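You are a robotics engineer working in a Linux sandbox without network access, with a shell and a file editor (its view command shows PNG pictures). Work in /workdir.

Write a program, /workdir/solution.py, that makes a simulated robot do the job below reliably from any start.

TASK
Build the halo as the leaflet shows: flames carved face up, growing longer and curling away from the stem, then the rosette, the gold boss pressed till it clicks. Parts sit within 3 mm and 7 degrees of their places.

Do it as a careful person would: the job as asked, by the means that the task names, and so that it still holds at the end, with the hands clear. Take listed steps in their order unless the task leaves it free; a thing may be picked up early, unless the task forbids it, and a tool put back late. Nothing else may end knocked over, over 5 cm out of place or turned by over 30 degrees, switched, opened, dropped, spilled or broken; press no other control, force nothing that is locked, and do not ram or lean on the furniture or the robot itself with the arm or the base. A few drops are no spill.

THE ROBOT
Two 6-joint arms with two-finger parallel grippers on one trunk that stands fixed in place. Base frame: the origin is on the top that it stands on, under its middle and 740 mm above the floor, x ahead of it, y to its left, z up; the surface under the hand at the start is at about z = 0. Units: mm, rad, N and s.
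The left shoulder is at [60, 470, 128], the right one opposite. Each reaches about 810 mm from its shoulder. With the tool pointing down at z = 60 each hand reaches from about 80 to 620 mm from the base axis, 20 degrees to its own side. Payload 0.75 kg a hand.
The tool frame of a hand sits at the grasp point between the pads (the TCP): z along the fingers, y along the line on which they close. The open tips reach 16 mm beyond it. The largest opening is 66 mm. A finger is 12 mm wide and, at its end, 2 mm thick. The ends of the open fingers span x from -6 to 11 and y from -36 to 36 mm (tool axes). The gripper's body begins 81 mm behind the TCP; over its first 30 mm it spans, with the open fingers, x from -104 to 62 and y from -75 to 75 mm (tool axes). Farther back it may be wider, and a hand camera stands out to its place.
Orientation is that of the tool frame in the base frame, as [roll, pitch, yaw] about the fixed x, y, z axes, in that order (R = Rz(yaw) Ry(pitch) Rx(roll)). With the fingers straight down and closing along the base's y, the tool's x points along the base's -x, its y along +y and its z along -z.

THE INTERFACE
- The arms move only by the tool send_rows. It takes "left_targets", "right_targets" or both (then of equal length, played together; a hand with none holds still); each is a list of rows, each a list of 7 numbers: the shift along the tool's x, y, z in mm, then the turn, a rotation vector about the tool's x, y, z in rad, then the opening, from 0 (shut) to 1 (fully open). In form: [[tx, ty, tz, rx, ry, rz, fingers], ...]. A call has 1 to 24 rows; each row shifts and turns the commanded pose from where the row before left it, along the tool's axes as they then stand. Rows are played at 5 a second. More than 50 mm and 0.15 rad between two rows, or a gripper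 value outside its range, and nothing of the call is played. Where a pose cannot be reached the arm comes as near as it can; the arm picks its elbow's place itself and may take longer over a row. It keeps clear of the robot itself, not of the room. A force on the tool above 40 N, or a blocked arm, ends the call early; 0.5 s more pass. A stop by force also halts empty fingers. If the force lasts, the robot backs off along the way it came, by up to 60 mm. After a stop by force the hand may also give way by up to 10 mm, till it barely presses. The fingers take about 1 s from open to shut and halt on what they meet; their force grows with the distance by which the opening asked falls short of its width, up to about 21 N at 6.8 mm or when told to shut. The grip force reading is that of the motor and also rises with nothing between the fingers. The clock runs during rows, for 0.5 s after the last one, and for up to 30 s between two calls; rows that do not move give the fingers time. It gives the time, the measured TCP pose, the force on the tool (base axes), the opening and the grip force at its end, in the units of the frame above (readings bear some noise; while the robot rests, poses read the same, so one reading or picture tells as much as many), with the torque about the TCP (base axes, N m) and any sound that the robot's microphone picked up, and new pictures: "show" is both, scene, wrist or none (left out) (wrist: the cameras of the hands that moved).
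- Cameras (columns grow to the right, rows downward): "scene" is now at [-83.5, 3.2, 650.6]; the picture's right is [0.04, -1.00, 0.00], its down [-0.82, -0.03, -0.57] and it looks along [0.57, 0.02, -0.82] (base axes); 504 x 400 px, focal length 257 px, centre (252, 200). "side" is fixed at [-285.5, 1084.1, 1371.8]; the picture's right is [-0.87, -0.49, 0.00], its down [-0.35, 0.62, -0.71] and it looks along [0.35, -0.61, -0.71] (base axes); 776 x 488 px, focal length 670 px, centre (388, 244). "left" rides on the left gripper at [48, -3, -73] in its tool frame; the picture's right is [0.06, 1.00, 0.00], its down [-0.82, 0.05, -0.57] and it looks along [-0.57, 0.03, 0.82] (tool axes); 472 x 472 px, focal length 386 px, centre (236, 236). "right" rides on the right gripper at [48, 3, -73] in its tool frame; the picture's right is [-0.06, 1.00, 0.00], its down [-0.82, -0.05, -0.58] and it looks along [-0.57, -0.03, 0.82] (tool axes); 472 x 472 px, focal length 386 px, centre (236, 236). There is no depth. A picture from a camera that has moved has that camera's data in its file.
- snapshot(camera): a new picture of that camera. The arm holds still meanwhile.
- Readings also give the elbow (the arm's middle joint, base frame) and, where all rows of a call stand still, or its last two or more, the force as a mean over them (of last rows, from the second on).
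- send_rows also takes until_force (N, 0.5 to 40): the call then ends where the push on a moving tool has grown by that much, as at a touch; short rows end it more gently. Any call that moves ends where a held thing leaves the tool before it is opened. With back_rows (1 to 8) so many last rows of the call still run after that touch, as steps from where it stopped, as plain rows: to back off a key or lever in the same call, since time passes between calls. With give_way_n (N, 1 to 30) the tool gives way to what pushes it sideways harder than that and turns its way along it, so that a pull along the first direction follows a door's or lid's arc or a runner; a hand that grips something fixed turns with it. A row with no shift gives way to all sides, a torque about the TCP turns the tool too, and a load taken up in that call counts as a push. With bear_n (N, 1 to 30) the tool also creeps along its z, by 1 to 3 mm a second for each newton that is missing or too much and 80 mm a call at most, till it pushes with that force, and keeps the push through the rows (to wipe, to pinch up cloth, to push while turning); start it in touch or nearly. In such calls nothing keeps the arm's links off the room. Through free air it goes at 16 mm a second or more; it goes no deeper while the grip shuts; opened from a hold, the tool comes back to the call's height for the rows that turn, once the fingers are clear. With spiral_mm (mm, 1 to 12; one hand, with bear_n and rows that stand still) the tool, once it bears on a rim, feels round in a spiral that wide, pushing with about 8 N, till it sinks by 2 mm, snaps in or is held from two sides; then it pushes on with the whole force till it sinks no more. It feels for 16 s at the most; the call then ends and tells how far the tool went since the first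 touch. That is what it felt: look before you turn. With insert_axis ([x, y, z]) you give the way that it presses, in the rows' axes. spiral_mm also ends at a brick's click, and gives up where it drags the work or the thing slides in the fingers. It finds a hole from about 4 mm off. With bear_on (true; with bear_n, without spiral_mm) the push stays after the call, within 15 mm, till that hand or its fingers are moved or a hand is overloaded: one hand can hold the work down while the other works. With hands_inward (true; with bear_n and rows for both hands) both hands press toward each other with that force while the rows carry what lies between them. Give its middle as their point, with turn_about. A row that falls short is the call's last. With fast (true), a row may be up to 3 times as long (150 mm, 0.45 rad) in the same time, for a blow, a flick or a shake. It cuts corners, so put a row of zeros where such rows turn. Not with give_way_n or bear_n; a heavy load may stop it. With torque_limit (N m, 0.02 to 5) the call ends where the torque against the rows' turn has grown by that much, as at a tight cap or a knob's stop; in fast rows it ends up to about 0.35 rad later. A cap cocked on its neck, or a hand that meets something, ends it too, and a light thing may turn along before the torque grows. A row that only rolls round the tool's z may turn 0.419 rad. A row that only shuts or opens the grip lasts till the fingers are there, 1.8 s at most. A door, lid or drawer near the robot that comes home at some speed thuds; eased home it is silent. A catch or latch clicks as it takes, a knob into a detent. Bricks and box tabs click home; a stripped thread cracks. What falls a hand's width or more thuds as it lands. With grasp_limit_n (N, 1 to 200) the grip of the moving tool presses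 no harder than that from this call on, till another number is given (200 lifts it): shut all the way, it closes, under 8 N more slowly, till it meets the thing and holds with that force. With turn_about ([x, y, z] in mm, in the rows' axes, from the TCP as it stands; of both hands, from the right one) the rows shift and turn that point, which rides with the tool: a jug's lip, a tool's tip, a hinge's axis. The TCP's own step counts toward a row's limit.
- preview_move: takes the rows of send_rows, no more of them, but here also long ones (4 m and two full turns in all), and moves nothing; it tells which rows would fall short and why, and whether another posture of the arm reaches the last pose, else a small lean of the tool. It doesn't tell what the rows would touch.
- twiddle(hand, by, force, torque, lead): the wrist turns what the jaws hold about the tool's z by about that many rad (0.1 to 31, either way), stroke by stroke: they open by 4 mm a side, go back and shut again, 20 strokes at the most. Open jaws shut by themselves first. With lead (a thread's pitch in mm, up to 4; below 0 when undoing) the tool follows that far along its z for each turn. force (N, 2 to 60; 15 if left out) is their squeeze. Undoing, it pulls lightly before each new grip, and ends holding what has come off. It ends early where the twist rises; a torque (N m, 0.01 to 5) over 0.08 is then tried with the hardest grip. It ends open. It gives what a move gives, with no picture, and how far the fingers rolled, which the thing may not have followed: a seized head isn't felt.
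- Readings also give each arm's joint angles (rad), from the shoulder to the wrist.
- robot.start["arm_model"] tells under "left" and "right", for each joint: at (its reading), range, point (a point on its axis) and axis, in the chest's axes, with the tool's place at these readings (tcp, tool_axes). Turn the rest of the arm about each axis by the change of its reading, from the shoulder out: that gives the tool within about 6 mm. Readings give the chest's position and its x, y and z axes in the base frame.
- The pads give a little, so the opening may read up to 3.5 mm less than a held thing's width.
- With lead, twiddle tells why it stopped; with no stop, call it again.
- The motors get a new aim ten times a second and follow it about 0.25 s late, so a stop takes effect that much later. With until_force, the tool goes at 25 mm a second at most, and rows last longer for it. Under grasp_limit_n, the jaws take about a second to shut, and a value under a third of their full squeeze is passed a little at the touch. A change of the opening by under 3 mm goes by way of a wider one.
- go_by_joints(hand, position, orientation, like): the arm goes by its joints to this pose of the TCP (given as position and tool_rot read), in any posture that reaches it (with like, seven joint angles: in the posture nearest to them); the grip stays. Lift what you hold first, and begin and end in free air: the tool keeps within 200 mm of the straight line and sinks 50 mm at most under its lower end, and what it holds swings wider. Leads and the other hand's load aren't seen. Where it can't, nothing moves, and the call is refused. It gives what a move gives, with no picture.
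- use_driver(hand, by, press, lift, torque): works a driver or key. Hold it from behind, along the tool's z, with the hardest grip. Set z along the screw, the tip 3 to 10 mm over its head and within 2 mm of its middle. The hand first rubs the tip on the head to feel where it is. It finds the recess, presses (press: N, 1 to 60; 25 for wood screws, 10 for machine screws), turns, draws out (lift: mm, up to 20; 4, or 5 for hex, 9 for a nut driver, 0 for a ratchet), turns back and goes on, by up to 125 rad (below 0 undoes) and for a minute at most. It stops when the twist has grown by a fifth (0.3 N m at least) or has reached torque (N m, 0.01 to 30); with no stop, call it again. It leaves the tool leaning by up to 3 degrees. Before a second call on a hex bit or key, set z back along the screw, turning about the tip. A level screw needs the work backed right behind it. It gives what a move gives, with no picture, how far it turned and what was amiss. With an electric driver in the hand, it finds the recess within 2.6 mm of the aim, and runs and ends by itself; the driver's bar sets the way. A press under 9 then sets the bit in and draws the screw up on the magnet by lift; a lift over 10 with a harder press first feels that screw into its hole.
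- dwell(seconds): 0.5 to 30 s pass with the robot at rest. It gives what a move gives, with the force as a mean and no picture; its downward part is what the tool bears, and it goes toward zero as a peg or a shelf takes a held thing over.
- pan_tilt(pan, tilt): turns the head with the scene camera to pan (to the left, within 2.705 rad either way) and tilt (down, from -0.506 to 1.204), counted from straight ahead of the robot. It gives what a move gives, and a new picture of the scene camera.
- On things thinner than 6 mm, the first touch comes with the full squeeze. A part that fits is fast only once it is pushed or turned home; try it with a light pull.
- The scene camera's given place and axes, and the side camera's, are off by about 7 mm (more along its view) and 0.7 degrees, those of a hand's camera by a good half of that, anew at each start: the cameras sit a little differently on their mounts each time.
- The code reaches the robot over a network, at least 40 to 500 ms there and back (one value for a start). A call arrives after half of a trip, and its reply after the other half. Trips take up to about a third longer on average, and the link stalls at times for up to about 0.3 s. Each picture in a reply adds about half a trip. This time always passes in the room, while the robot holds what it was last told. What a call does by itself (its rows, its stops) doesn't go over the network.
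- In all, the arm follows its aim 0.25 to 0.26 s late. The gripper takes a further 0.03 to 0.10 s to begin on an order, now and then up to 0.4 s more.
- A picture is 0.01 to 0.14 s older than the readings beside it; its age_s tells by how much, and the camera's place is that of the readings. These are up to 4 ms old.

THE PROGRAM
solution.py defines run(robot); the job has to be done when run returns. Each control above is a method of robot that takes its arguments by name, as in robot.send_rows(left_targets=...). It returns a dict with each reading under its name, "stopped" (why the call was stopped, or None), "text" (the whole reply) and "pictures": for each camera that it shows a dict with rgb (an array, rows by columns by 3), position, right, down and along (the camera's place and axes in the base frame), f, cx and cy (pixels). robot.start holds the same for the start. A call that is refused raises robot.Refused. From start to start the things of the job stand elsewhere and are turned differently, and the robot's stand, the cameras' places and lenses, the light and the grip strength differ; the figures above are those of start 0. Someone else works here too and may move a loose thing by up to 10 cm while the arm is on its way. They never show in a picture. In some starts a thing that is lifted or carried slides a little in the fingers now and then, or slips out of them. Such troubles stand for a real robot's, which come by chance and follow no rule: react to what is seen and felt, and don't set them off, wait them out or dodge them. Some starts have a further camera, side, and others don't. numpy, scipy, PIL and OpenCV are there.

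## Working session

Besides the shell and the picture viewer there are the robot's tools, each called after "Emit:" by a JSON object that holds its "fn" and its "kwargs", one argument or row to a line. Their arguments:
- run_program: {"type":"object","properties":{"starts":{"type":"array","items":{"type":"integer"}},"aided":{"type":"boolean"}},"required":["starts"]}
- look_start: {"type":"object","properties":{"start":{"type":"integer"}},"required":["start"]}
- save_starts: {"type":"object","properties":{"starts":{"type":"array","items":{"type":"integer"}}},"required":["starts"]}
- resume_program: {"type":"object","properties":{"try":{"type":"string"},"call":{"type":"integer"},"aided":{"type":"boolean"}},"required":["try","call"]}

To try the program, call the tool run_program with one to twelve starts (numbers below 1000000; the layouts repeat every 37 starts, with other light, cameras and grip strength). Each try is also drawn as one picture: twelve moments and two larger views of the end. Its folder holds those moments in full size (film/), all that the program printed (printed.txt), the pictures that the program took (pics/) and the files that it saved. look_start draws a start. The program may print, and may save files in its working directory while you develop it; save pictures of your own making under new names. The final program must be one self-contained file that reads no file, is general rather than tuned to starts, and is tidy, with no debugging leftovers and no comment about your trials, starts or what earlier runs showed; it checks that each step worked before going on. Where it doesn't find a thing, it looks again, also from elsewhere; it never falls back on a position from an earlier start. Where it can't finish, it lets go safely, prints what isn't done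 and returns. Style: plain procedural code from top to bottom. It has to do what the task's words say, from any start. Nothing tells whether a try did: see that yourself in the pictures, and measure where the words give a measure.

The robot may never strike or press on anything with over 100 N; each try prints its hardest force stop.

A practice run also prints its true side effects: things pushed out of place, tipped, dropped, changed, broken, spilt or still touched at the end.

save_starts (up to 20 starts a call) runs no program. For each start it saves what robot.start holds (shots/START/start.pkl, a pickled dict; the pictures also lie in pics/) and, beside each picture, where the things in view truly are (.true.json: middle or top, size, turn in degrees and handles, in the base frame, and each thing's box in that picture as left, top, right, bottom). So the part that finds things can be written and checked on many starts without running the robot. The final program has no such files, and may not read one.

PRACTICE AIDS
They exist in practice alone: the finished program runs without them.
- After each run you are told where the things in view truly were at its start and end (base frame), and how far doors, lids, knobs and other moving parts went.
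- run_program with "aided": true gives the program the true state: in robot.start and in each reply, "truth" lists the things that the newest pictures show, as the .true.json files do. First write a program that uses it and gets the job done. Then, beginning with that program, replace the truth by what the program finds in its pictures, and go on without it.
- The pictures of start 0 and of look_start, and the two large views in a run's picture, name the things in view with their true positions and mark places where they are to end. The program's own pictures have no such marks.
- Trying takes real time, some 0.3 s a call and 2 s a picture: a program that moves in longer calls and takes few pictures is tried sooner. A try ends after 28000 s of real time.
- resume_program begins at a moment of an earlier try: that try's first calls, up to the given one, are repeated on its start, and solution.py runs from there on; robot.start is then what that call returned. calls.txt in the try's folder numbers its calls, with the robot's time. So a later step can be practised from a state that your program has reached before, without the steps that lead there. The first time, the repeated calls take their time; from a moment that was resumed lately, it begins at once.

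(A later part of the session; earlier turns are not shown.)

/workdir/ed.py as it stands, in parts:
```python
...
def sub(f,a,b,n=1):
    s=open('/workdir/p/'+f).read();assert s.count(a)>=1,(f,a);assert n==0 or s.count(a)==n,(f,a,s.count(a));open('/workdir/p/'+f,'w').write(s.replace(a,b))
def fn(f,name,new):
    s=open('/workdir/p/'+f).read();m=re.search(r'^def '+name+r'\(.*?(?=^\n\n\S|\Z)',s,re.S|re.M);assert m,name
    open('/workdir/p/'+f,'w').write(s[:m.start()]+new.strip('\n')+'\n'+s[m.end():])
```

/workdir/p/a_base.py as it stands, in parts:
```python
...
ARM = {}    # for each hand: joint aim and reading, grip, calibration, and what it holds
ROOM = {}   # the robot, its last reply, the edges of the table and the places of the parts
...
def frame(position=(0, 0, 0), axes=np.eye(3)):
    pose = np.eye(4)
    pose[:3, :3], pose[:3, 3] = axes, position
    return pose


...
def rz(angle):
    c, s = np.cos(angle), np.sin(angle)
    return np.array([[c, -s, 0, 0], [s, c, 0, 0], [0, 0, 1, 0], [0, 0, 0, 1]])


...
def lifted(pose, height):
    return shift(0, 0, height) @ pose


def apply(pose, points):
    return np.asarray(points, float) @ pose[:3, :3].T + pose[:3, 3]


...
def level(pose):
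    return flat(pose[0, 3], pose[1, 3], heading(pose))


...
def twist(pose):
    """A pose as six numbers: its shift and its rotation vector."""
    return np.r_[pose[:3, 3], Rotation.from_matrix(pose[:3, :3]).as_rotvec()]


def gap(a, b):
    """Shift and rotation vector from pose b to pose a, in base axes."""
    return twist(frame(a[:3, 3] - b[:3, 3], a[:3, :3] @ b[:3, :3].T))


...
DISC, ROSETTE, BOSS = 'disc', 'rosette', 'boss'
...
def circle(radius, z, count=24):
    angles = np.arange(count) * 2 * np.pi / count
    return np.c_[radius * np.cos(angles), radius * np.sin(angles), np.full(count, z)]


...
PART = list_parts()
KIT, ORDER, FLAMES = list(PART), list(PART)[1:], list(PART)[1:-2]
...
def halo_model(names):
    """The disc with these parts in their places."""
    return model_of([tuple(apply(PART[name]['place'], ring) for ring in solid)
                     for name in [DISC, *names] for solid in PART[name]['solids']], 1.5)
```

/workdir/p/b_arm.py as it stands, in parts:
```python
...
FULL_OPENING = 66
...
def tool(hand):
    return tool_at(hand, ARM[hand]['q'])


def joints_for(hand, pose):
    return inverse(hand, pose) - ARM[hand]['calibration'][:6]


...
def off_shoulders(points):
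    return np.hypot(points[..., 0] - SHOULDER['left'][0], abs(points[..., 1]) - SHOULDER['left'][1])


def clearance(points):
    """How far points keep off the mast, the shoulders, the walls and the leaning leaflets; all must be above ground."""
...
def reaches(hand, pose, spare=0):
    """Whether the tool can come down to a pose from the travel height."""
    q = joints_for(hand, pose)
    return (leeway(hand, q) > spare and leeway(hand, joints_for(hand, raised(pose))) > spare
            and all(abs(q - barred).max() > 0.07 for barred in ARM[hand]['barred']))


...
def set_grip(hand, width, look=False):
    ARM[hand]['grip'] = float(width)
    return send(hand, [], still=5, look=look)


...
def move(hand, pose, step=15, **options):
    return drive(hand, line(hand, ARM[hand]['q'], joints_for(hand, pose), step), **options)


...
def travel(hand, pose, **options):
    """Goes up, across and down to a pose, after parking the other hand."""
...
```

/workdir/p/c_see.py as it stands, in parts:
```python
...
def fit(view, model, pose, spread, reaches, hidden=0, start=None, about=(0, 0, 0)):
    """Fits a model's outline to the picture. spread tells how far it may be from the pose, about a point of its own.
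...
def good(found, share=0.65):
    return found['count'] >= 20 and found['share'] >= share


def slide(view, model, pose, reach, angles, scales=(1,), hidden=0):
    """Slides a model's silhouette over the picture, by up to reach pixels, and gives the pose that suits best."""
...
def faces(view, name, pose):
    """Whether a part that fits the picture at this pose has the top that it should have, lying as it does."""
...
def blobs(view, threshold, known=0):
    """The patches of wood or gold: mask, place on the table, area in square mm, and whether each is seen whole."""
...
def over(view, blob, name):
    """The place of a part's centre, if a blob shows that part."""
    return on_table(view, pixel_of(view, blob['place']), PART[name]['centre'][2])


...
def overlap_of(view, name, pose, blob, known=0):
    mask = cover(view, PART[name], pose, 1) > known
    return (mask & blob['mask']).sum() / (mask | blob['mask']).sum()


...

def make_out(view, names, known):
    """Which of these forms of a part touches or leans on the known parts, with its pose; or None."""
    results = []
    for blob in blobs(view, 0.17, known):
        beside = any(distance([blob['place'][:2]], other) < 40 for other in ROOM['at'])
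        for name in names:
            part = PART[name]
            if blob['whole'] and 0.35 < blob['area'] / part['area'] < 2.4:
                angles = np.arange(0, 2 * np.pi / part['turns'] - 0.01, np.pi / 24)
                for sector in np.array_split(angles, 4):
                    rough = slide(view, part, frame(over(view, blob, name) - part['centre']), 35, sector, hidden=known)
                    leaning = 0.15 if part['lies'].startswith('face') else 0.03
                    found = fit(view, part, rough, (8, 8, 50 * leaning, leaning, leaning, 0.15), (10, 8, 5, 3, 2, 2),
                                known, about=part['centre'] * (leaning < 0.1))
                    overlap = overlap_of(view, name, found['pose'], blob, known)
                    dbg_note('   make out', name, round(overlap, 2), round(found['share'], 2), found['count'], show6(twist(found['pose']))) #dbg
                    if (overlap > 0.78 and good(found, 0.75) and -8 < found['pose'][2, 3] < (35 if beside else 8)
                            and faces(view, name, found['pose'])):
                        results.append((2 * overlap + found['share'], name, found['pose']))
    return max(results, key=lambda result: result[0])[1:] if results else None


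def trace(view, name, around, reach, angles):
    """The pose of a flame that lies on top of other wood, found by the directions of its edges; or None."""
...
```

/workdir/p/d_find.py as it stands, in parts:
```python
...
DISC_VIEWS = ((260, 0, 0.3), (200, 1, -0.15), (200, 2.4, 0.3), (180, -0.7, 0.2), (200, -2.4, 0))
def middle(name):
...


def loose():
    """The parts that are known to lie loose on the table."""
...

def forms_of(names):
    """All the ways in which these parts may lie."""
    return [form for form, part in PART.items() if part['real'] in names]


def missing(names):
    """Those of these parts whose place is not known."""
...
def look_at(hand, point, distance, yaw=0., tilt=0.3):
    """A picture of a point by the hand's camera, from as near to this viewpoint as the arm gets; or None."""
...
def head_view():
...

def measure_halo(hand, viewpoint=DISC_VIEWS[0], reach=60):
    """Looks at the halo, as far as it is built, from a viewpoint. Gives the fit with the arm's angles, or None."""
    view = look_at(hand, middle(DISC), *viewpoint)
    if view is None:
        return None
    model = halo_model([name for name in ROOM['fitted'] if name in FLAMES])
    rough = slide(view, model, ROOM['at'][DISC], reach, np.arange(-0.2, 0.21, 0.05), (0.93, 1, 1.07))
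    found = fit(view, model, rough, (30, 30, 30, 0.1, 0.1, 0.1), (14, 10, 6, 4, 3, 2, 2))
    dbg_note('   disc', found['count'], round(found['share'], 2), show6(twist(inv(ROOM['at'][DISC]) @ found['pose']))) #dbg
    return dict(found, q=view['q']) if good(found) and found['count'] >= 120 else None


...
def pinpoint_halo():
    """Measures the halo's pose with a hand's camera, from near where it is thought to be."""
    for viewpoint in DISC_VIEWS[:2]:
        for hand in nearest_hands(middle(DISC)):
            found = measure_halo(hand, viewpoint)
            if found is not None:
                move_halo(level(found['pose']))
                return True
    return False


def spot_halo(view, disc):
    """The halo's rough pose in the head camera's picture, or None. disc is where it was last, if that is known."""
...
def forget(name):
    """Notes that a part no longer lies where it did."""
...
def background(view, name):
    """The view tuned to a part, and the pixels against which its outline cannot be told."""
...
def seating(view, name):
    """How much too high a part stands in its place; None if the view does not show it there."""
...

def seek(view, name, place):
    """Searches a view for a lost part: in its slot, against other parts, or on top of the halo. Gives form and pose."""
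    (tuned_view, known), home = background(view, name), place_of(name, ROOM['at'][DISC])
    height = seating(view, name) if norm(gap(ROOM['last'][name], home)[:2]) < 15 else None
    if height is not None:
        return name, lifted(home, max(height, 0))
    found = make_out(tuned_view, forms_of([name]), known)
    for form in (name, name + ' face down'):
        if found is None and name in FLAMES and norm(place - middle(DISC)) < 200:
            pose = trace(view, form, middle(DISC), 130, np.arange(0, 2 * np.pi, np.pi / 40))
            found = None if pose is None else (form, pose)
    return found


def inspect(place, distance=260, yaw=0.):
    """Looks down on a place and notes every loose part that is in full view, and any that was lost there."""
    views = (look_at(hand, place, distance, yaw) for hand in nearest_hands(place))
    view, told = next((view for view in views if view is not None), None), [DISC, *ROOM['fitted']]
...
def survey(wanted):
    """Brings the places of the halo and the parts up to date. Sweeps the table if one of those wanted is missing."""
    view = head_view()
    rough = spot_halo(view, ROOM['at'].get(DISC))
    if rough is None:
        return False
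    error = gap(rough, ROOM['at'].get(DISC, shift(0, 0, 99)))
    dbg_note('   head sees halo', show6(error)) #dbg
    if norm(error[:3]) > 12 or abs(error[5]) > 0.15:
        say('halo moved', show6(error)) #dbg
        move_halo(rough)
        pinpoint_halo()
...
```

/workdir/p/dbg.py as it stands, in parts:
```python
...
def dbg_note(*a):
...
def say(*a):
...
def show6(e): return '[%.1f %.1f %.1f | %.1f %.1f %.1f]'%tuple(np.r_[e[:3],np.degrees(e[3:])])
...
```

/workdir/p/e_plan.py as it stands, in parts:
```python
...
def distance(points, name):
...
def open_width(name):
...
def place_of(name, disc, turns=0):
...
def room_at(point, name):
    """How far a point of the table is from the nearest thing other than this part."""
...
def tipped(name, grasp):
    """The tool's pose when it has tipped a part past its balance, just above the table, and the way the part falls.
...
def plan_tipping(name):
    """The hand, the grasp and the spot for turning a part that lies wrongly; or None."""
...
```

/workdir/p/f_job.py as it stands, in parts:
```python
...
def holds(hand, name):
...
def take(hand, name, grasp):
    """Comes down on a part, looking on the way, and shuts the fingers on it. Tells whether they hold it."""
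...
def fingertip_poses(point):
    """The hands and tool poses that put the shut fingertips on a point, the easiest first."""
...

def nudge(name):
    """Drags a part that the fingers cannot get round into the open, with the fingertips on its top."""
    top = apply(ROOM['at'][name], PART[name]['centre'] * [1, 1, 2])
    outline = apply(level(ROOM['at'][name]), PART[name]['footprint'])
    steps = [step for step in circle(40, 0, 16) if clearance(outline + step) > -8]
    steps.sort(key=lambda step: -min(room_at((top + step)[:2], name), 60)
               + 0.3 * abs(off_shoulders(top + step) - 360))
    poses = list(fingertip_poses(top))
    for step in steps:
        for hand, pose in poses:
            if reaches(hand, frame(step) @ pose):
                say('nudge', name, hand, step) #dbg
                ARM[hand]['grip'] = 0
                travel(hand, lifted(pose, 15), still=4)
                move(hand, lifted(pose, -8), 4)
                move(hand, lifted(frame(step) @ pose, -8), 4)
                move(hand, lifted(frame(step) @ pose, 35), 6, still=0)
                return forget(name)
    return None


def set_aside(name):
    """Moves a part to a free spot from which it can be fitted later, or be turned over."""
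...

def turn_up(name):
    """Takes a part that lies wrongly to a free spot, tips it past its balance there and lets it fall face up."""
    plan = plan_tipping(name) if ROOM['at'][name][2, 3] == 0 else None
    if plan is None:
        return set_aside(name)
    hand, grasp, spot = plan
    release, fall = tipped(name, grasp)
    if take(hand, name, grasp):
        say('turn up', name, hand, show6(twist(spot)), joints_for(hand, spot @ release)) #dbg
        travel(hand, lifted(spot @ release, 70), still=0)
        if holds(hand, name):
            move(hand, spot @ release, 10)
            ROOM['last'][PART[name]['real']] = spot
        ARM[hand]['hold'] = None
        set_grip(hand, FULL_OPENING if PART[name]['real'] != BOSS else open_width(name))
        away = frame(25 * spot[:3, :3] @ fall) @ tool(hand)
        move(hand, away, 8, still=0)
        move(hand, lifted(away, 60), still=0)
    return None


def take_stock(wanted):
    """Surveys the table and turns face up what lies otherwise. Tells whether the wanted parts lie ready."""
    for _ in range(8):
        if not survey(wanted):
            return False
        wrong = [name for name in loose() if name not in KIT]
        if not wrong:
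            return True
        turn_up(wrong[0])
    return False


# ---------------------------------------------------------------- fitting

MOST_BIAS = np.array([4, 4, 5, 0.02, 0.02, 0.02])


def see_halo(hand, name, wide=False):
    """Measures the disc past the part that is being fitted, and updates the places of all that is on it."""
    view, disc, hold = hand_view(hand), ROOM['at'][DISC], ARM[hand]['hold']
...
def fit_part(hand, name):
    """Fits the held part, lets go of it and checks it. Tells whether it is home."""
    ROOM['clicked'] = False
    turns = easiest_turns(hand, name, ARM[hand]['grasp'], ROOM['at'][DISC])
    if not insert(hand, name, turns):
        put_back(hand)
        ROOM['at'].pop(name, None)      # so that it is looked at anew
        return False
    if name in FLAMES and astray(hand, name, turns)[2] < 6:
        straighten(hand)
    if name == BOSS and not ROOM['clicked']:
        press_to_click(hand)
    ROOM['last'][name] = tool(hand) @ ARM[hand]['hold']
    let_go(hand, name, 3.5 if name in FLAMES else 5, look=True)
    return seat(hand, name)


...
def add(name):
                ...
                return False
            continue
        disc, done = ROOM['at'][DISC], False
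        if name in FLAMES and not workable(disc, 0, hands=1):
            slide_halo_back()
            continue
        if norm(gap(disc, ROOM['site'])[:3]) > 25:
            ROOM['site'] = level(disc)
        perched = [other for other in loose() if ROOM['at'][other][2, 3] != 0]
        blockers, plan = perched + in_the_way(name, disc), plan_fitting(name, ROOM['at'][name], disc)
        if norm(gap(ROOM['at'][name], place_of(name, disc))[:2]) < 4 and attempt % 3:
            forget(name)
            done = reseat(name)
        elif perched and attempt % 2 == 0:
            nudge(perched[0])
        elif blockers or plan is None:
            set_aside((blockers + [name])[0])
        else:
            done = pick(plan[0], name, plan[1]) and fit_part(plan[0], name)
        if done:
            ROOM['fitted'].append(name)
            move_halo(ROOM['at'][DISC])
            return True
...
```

View /workdir/v/m.png

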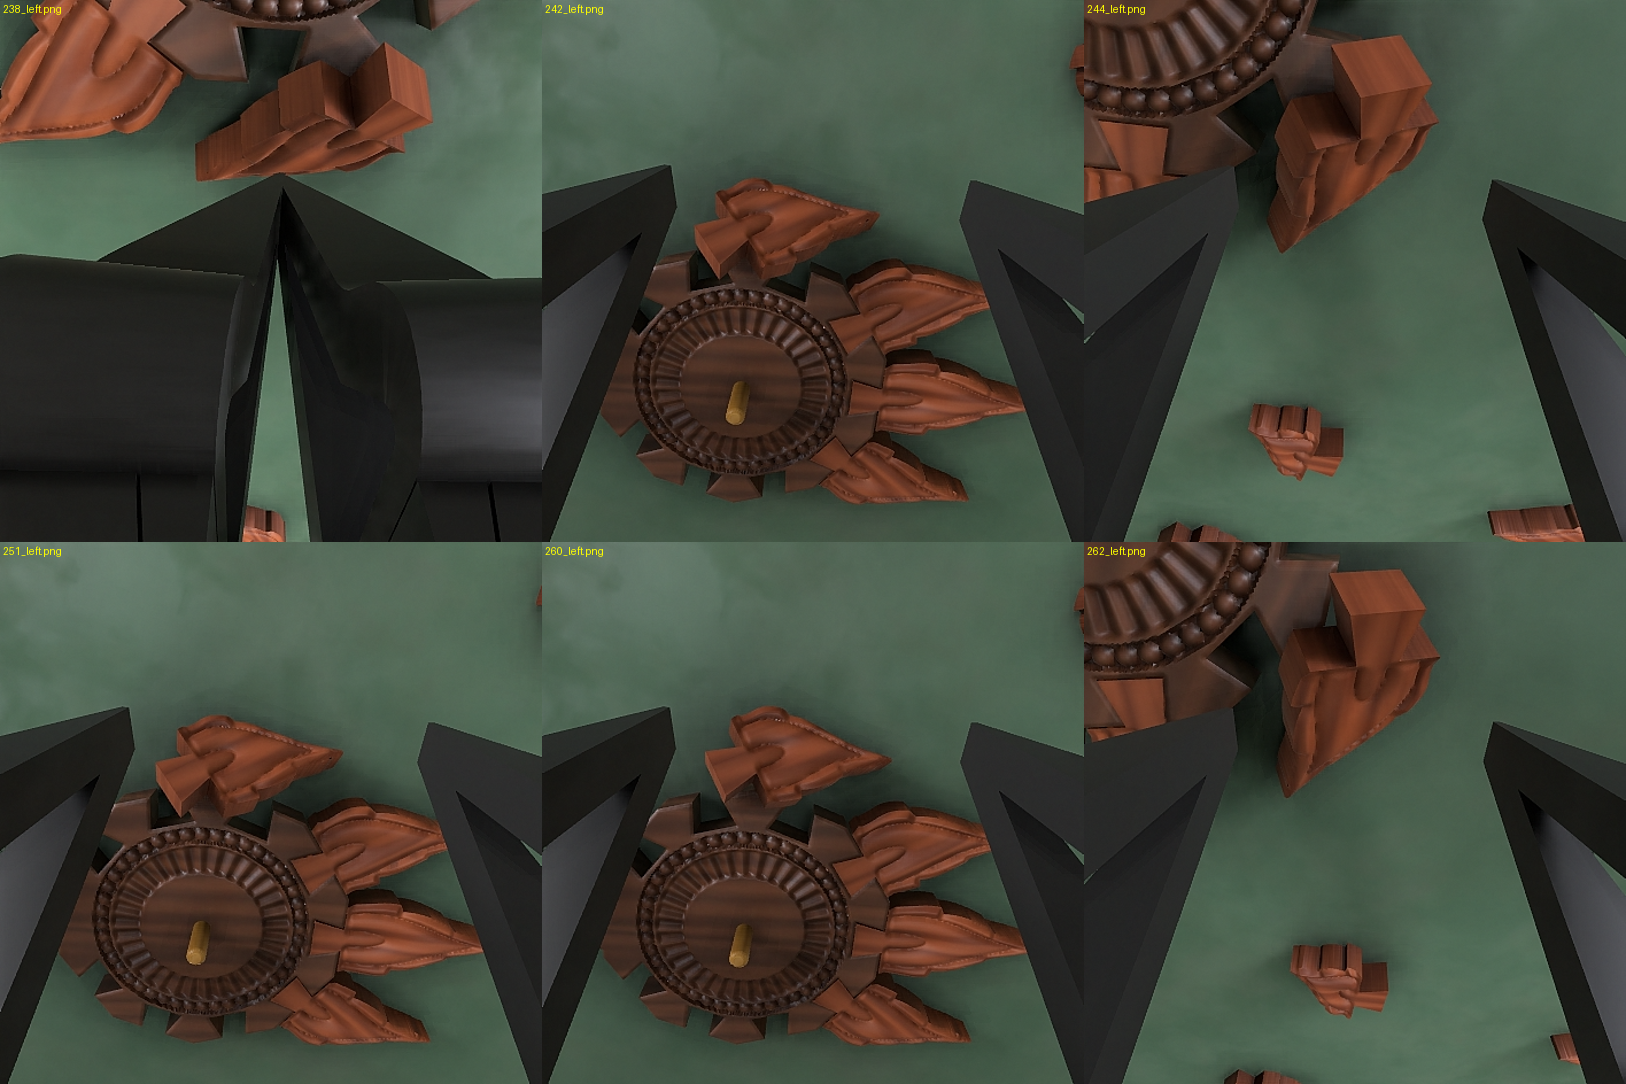

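```bash
cd /workdir; cat eS.py; cat build.py; cat ed.py; cat p/dbg.py
```

```text
# stress test: every part is let go once on its way to the halo
_send,_insert,_add=send,insert,add
RNG=np.random.default_rng(int.from_bytes(os.urandom(3),'big'))
DROPPED=set()
def send(hand, aims, still=2, look=False, **o):
    arm=ARM[hand]
    if not (DBG.get('drop') and arm['hold'] is not None and len(aims)>5): return _send(hand,aims,still,look,**o)
    DBG['drop']=False;name=arm['part']
    near=[k for k,q in enumerate(aims[:-4]) if norm(forward(hand,q)[:2,3]-ROOM['at'][DISC][:2,3])<170] or [len(aims)-5]
    k=max(RNG.choice(near)-1,0)
    poses=[forward(hand,q) for q in [arm['aim'],*aims]]
    steps=[twist(inv(a)@b).tolist() for a,b in zip(poses,poses[1:])]+[[0.]*6]*2
    rows=[s+[0. if i<k else (PART[name]['width']+3)/66] for i,s in enumerate(steps)]+[[0.]*7]*4
    arm['aim']=aims[-1]
    while rows:
        r=ROOM['robot'].send_rows(**{hand+'_targets':rows[:24]},show='none');rows=rows[24:];note(hand,r);dbg_call(hand,r,not r['stopped'])
        if r['stopped']: arm['aim']=arm['q'];_send(hand,[],5);break
    say('DROP',name,forward(hand,aims[k])[:3,3]);DBG['tell']=name
    return False
_head_view=head_view
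def head_view():
    v=_head_view()
    if DBG.get('tell'):
        n=DBG.pop('tell');t=dbg_tell(n);say('LANDED',n,t,'r=%.0f'%norm(np.array(t[0][:2])-ROOM['at'][DISC][:2,3]));dbg_save('landed')
    return v
def insert(hand,name,turns):
    if name not in DROPPED: DROPPED.add(name);DBG['drop']=True
    return _insert(hand,name,turns)
def add(name):
    ok=_add(name);say('RESULT',name,ok,dbg_tell(name))
    if not ok:
        DBG['fails']=DBG.get('fails',0)+1
        ROOM['last'].pop(name,None)
    return ok or DBG['fails']<2
import sys,re
fs=['a_base.py','b_arm.py','c_see.py','d_find.py','e_plan.py','f_job.py']
s=''.join(open('/workdir/p/'+f).read() for f in fs)
if 'final' in sys.argv:
    s=''.join(l for l in s.splitlines(True) if '#dbg' not in l)
else:
    s+='\n'+open('/workdir/p/dbg.py').read()
    for a in sys.argv[1:]: s+='\n'+open(a).read()
compile(s,'solution.py','exec')
open('/workdir/solution.py','w').write(s)
import re
def sub(f,a,b,n=1):
    s=open('/workdir/p/'+f).read();assert s.count(a)>=1,(f,a);assert n==0 or s.count(a)==n,(f,a,s.count(a));open('/workdir/p/'+f,'w').write(s.replace(a,b))
def fn(f,name,new):
    s=open('/workdir/p/'+f).read();m=re.search(r'^def '+name+r'\(.*?(?=^\n\n\S|\Z)',s,re.S|re.M);assert m,name
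    open('/workdir/p/'+f,'w').write(s[:m.start()]+new.strip('\n')+'\n'+s[m.end():])
import pickle, os, time
np.set_printoptions(precision=1,suppress=True,linewidth=170)
DBG=dict(calls=0,log=[],view=None,marks=[],n=0,t0=time.time())
def dbg_note(*a):
    DBG.setdefault('file',open('log.txt','a'));print(*a,file=DBG['file'],flush=True)
def say(*a):
    dbg_note('##',DBG['calls'],*a)
def show6(e): return '[%.1f %.1f %.1f | %.1f %.1f %.1f]'%tuple(np.r_[e[:3],np.degrees(e[3:])])
def dbg_call(hand,r,complete):
    DBG['calls']+=1;dbg_truth(r)
    extra=[l for l in r['text'].split('\n') if not l.split(':')[0] in r and not l.startswith(('left','right','chest','head','time'))]
    dbg_note(DBG['calls'],hand[0],'t%.0f'%r['time'],(tool(hand)@TIP)[:3,3],'F',r[hand+'_wrist_force'],'op',r[hand+'_opening'],'P' if r.get('pictures') else '','STOP? HEARD '+str(r['heard']) if r.get('heard') else '','' if complete else 'STOP '+str(r['stopped']),' '.join(extra)[:300])
def dbg_miss(hand,end,run=np.zeros(6)):
    A=ARM[hand];dbg_note('    miss',show6(gap(tool(hand)@TIP,tool_at(hand,end)@TIP)),'dq',1000*(A['q']-end),'lead',1000*(A['aim']-A['q']),'run',(1000*run).astype(int))
    if 0: open('slack.txt','a').write(' '.join(map(str,[SIDE[hand],int(A['hold'] is not None),*A['q'],*A['aim'],*end,*run]))+'\n')
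def dbg_flush():
    v=DBG['view']
    if v is None or not DBG.get('draw',True): return
    o=cv2.resize(v['image'].astype(np.uint8),None,fx=1.5,fy=1.5,interpolation=cv2.INTER_CUBIC)
    for P,A in DBG['marks']:
        for p,a in zip((P+.5)*1.5-.5,A): cv2.circle(o,(int(round(p[0])),int(round(p[1]))),1,(0,255,255) if a else (255,0,255),-1)
    cv2.imwrite('v%03d.jpg'%DBG['n'],o[...,::-1])
def dbg_fit(v,P,A):
    if DBG['view'] is None or v['image'] is not DBG['view']['image']: DBG.update(view=v,marks=[],n=DBG['calls'])
    DBG['marks'].append((P,A));dbg_flush()
def dbg_save(tag=''):
    pickle.dump((ARM,{k:v for k,v in ROOM.items() if k not in('robot','reply')},DBG['calls']),open('state%03d.pkl'%DBG['calls'],'wb'));say('saved',tag)
def dbg_load(robot,f):
    a,r,DBG['calls']=pickle.load(open(f,'rb'));ARM.update(a);ROOM.update(r,robot=robot,reply=robot.start)
def dbg_other(t):
    DBG['calls']+=1;dbg_note(DBG['calls'],t)
TNAME={'halo disc':DISC,'lotus rosette':ROSETTE,'gold boss':BOSS}
def dbg_pose(t):
    n=TNAME.get(t['name'],t['name']);a=np.radians(t['yaw'])
    if n==DISC: T=flat(*t['centre'][:2],a+np.pi/2)@shift(26,0,0)
    elif n not in FLAMES: T=flat(*t['centre'][:2],a)
    else: P=PART[n]['solids'][0][0];T=flat(*t['centre'][:2],a)@frame(-(P.min(0)+P.max(0))/2)
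    return lifted(T,t['foot_top_z'][0])
def dbg_truth(r):
    for t in r.get('truth',[]): DBG.setdefault('truth',{})[TNAME.get(t['name'],t['name'])]=t;DBG.setdefault('first',{}).setdefault(t['name'],t)
def dbg_tell(name):
    t=DBG.get('truth',{}).get(name)
    return t and (t['centre'],t['yaw'],'tilt',t['tilt'],t['foot_top_z'])
def dbg_end():
    dbg_truth(ROOM['robot'].snapshot(camera='scene'));T=DBG.get('truth',{})
    if DISC in T:
        for n in ORDER:
            if n in T:
                e=twist(inv(place_of(n,dbg_pose(T[DISC])))@dbg_pose(T[n]))
                if n not in FLAMES: e[5]=(e[5]+np.pi/8)%(np.pi/4)-np.pi/8
                say('TRUE',n,show6(e),'tilt',T[n]['tilt'],T[n]['foot_top_z'])
    for n,t in T.items():
        if n not in KIT and n in DBG['first']:
            d=norm(np.subtract(t['centre'],DBG['first'][n]['centre']))
            if d>2: say('TRUE MOVED',n,round(d),DBG['first'][n]['centre'],t['centre'])
    say('END real %.0f s cpu %.0f s'%(time.time()-DBG['t0'],time.process_time()))
```

```bash
cd /workdir; cat > /tmp/x.py <<'E'
from ed import *
fn('d_find.py','measure_halo','''
def measure_halo(hand, viewpoint=DISC_VIEWS[0], reach=60, turns=1):
    """Looks at the halo, as far as it is built, from a viewpoint. Gives the fit with the arm's angles, or None.

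    The slots look alike all round, so it may be tried in so many turns, a slot apart, to see where the stem is.
    """
    view = look_at(hand, middle(DISC), *viewpoint)
    if view is None:
        return None
    model, spread = halo_model([name for name in ROOM['fitted'] if name in FLAMES]), (30, 30, 30, 0.1, 0.1, 0.1)
    rough = slide(view, model, ROOM['at'][DISC], reach, np.arange(-0.3, 0.31, 0.05), (0.93, 1, 1.07))
    found = fit(view, model, rough, spread, (14, 10, 6, 4, 3, 2, 2))
    turned = [fit(view, model, found['pose'] @ rz(k * np.pi / 5), spread, (4, 3, 2, 2)) for k in range(1, turns)]
    dbg_note('   turns', found['count'], [int(result['count']) for result in turned]) #dbg
    found = max([found] + [result for result in turned if result['count'] > found['count'] + 20],
                key=lambda result: result['count'])
    dbg_note('   disc', found['count'], round(found['share'], 2), show6(twist(inv(ROOM['at'][DISC]) @ found['pose']))) #dbg
    return dict(found, q=view['q']) if good(found) and found['count'] >= 120 else None
''')
sub('d_find.py',"found = measure_halo(hand, viewpoint)\n","found = measure_halo(hand, viewpoint, turns=10)\n")
fn('d_find.py','seek','''
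def seek(view, name, place):
    """Searches a view for a lost part: in its slot, against other parts, or on top of the halo. Gives form and pose."""
    (tuned_view, known), home = background(view, name), place_of(name, ROOM['at'][DISC])
    height = seating(view, name) if norm(gap(ROOM['last'][name], home)[:2]) < 15 else None
    if height is not None:
        return name, lifted(home, max(height, 0))
    found = make_out(tuned_view, forms_of([name]), known)
    for form in (name, name + ' face down'):
        if found is None and name in FLAMES and norm(place - middle(DISC)) < 200:
            pose = trace(view, form, middle(DISC), 130, np.arange(0, 2 * np.pi, np.pi / 40))
            found = None if pose is None else (form, pose)
    if found is None:
        ROOM['heaps'] += [blob['place'] for blob in blobs(tuned_view, 0.17, known) if blob['whole'] and beside(blob)
                          and 0.25 < blob['area'] / PART[name]['area'] < 3]
    return found
''')
sub('d_find.py',"    view = head_view()\n    rough = spot_halo(view, ROOM['at'].get(DISC))","    view, ROOM['heaps'] = head_view(), []\n    rough = spot_halo(view, ROOM['at'].get(DISC))")
fn('c_see.py','make_out','''
def beside(blob):
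    return any(distance([blob['place'][:2]], name) < 40 for name in ROOM['at'])


def make_out(view, names, known):
    """Which of these forms of a part touches or leans on the known parts, with its pose; or None."""
    results = []
    for blob in blobs(view, 0.17, known):
        for name in names:
            part = PART[name]
            if not (blob['whole'] and 0.35 < blob['area'] / part['area'] < 2.4):
                continue
            if part['lies'] in ('face up', 'face down'):
                spread, about = (8, 8, 7.5, 0.15, 0.15, 0.15), (0, 0, 0)
            else:
                spread, about = (8, 8, 1.5, 0.03, 0.03, 0.15), part['centre']
            for sector in np.array_split(np.arange(0, 2 * np.pi / part['turns'] - 0.01, np.pi / 24), 4):
                rough = slide(view, part, frame(over(view, blob, name) - part['centre']), 35, sector, hidden=known)
                found = fit(view, part, rough, spread, (10, 8, 5, 3, 2, 2), known, about=about)
                overlap = overlap_of(view, name, found['pose'], blob, known)
                dbg_note('   make out', name, round(overlap, 2), round(found['share'], 2), found['count'], show6(twist(found['pose']))) #dbg
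                if (overlap > 0.78 and good(found, 0.75) and -8 < found['pose'][2, 3] < (35 if beside(blob) else 8)
                        and faces(view, name, found['pose'])):
                    results.append((2 * overlap + found['share'], name, found['pose']))
    return max(results, key=lambda result: result[0])[1:] if results else None
''')
fn('f_job.py','nudge','''
def stroke(ways, depth):
    """Draws the shut fingertips along the first of these ways, each a start and a step, aiming this much lower."""
    for start, step in ways:
        for hand, pose in fingertip_poses(start):
            end = frame(step) @ pose
            if reaches(hand, end):
                say('stroke', hand, start, step) #dbg
                ARM[hand]['grip'] = 0
                travel(hand, lifted(pose, 25), still=4)
                move(hand, lifted(pose, -depth), 4)
                move(hand, lifted(end, -depth), 4)
                move(hand, lifted(end, 40), 6, still=0)
                return


def drag(name):
    """Drags a part that the fingers cannot get round into the open, with the fingertips on its top."""
    top = apply(ROOM['at'][name], PART[name]['centre'] * [1, 1, 2])
    outline = apply(level(ROOM['at'][name]), PART[name]['footprint'])
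    steps = [step for step in circle(40, 0, 16) if clearance(outline + step) > -8]
    steps.sort(key=lambda step: -min(room_at((top + step)[:2], name), 60)
               + 0.3 * abs(off_shoulders(top + step) - 360))
    say('nudge', name) #dbg
    stroke([(top, step) for step in steps], 8)
    forget(name)


def rake(place):
    """Pushes what is perched at a place off the parts under it. The fingertips pass just above their tops."""
    place, peg = np.r_[place[:2], 20], ROOM['at'][DISC][:2, 3]
    hub = 36 if ROSETTE in ROOM['fitted'] else 16
    ways = [way for way in circle(1, 0, 16) if clearance(place + np.outer((40, 80), way)) > 20
            and norm((place + np.outer(range(-45, 50, 5), way))[:, :2] - peg, axis=1).min() > hub]
    ways.sort(key=lambda way: -min(room_at((place + 60 * way)[:2], None), 40) - 0.2 * way[:2] @ (place[:2] - peg))
    say('rake', place) #dbg
    stroke([(place - 45 * way, 90 * way) for way in ways], 0)


def dislodge(name):
    """Gets a part that cannot be taken as it lies into the open."""
    if perched(name):
        place = middle(name)
        forget(name)
        rake(place)
    else:
        drag(name)
''')
sub('f_job.py',"        nudge(name)\n","        dislodge(name)\n")
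fn('f_job.py','turn_up','''
def turn_up(name):
    """Takes a part that lies wrongly to a free spot, tips it past its balance there and lets it fall face up."""
    plan = None if perched(name) else plan_tipping(name)
    if plan is None:
        set_aside(name)
        return
    hand, grasp, spot = plan
    release, fall = tipped(name, grasp)
    if not take(hand, name, grasp):
        return
    say('turn up', name, hand, show6(twist(spot)), joints_for(hand, spot @ release)) #dbg
    travel(hand, lifted(spot @ release, 70), still=0)
    if holds(hand, name):
        move(hand, spot @ release, 10)
        ROOM['last'][PART[name]['real']] = spot
    ARM[hand]['hold'] = None
    set_grip(hand, FULL_OPENING if PART[name]['real'] != BOSS else open_width(name))
    away = frame(25 * spot[:3, :3] @ fall) @ tool(hand)
    move(hand, away, 8, still=0)
    move(hand, lifted(away, 60), still=0)
''')
fn('f_job.py','take_stock','''
def take_stock(wanted):
    """Surveys the table and turns face up what lies otherwise. Tells whether the wanted parts lie ready."""
    for attempt in range(10):
        if survey(wanted):
            wrong = [name for name in loose() if name not in KIT]
            if not wrong:
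                return True
            if perched(wrong[0]) and attempt % 2:
                dislodge(wrong[0])
            else:
                turn_up(wrong[0])
        elif ROOM['heaps'] and missing(ROOM['last']):
            lost_at = ROOM['last'][missing(ROOM['last'])[0]][:3, 3]
            rake(min(ROOM['heaps'], key=lambda heap: norm(heap - lost_at)))
        else:
            break
    return False
''')
sub('f_job.py',"""        perched = [other for other in loose() if ROOM['at'][other][2, 3] != 0]
        blockers, plan = perched + in_the_way""","""        on_top = [other for other in loose() if perched(other)]
        blockers, plan = on_top + in_the_way""")
sub('f_job.py',"""        elif perched and attempt % 2 == 0:
            nudge(perched[0])""","""        elif on_top and attempt % 2 == 0:
            dislodge(on_top[0])""")
sub('f_job.py',"""      # so that it is looked at anew
""","""      # so that it is looked at anew
        pinpoint_halo()
""")
sub('d_find.py','''def forms_of(names):''','''def perched(name):
    """Whether a part lies on top of others, or leans on them."""
    return ROOM['at'][name][2, 3] != 0


def forms_of(names):''')
E
python3 /tmp/x.py; python3 build.py; grep -n "nudge" p/*.py | cut -c1-100; cat res.sh
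```

```text
p/f_job.py:162:    say('nudge', name) #dbg
#!/bin/bash
# verdicts of a batch: res.sh 031
for d in runs/$1_start*; do
python3 - $d <<'P'
import sys,re
d=sys.argv[1];L=open(d+'/log.txt').read().split('\n')
T=[l for l in L if ' TRUE ' in l and 'MOVED' not in l]
E=[[float(x) for x in re.search(r'\[(.*?)\]',l).group(1).replace('|','').split()] for l in T]
w=max([((e[0]**2+e[1]**2+e[2]**2)**.5,l.split('TRUE ')[1].split(' [')[0]) for e,l in zip(E,T)],default=(0,''))
a=max([abs(e[5]) for e,l in zip(E,T) if 'boss' not in l],default=0)
c=lambda k:sum(k in l for l in L)
t=[l for l in L if re.match(r'\d+ [lr] t',l)][-1].split()[2]
print(d[5:],len(T),'%.1fmm %s %.1fdeg'%(w[0],w[1],a),t,'| pick',c(' pick '),'ins',c(' insert '),'nudge',c(' nudge '),'sweep',c(' sweep '),'press',c(' pressed '),'route',c('ROUTE'),'stop',c('STOP ')-c('STOP? '),'thud',c('thud'),'pop',c('pop'),[l.split('MOVED')[1] for l in L if 'MOVED' in l],open(d+'/printed.txt').read().strip()[-60:])
P
done
```

```bash
cd /workdir; cat > /tmp/x.py <<'E'
from ed import *
sub('f_job.py',"""    if perched(name):
        place = middle(name)""","""    if perched(name) and not in_place(name):
        place = middle(name)""")
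sub('f_job.py',"if norm(gap(ROOM['at'][name], place_of(name, disc))[:2]) < 4 and attempt % 3:","if in_place(name) and attempt % 3:")
sub('d_find.py','''def forms_of(names):''','''def in_place(name):
    """Whether a part is in or just above its place on the disc."""
    return name in KIT and norm(gap(ROOM['at'][name], place_of(name, ROOM['at'][DISC]))[:2]) < 4


def forms_of(names):''')
E
python3 /tmp/x.py; python3 build.py
```

```text
(no output)
```

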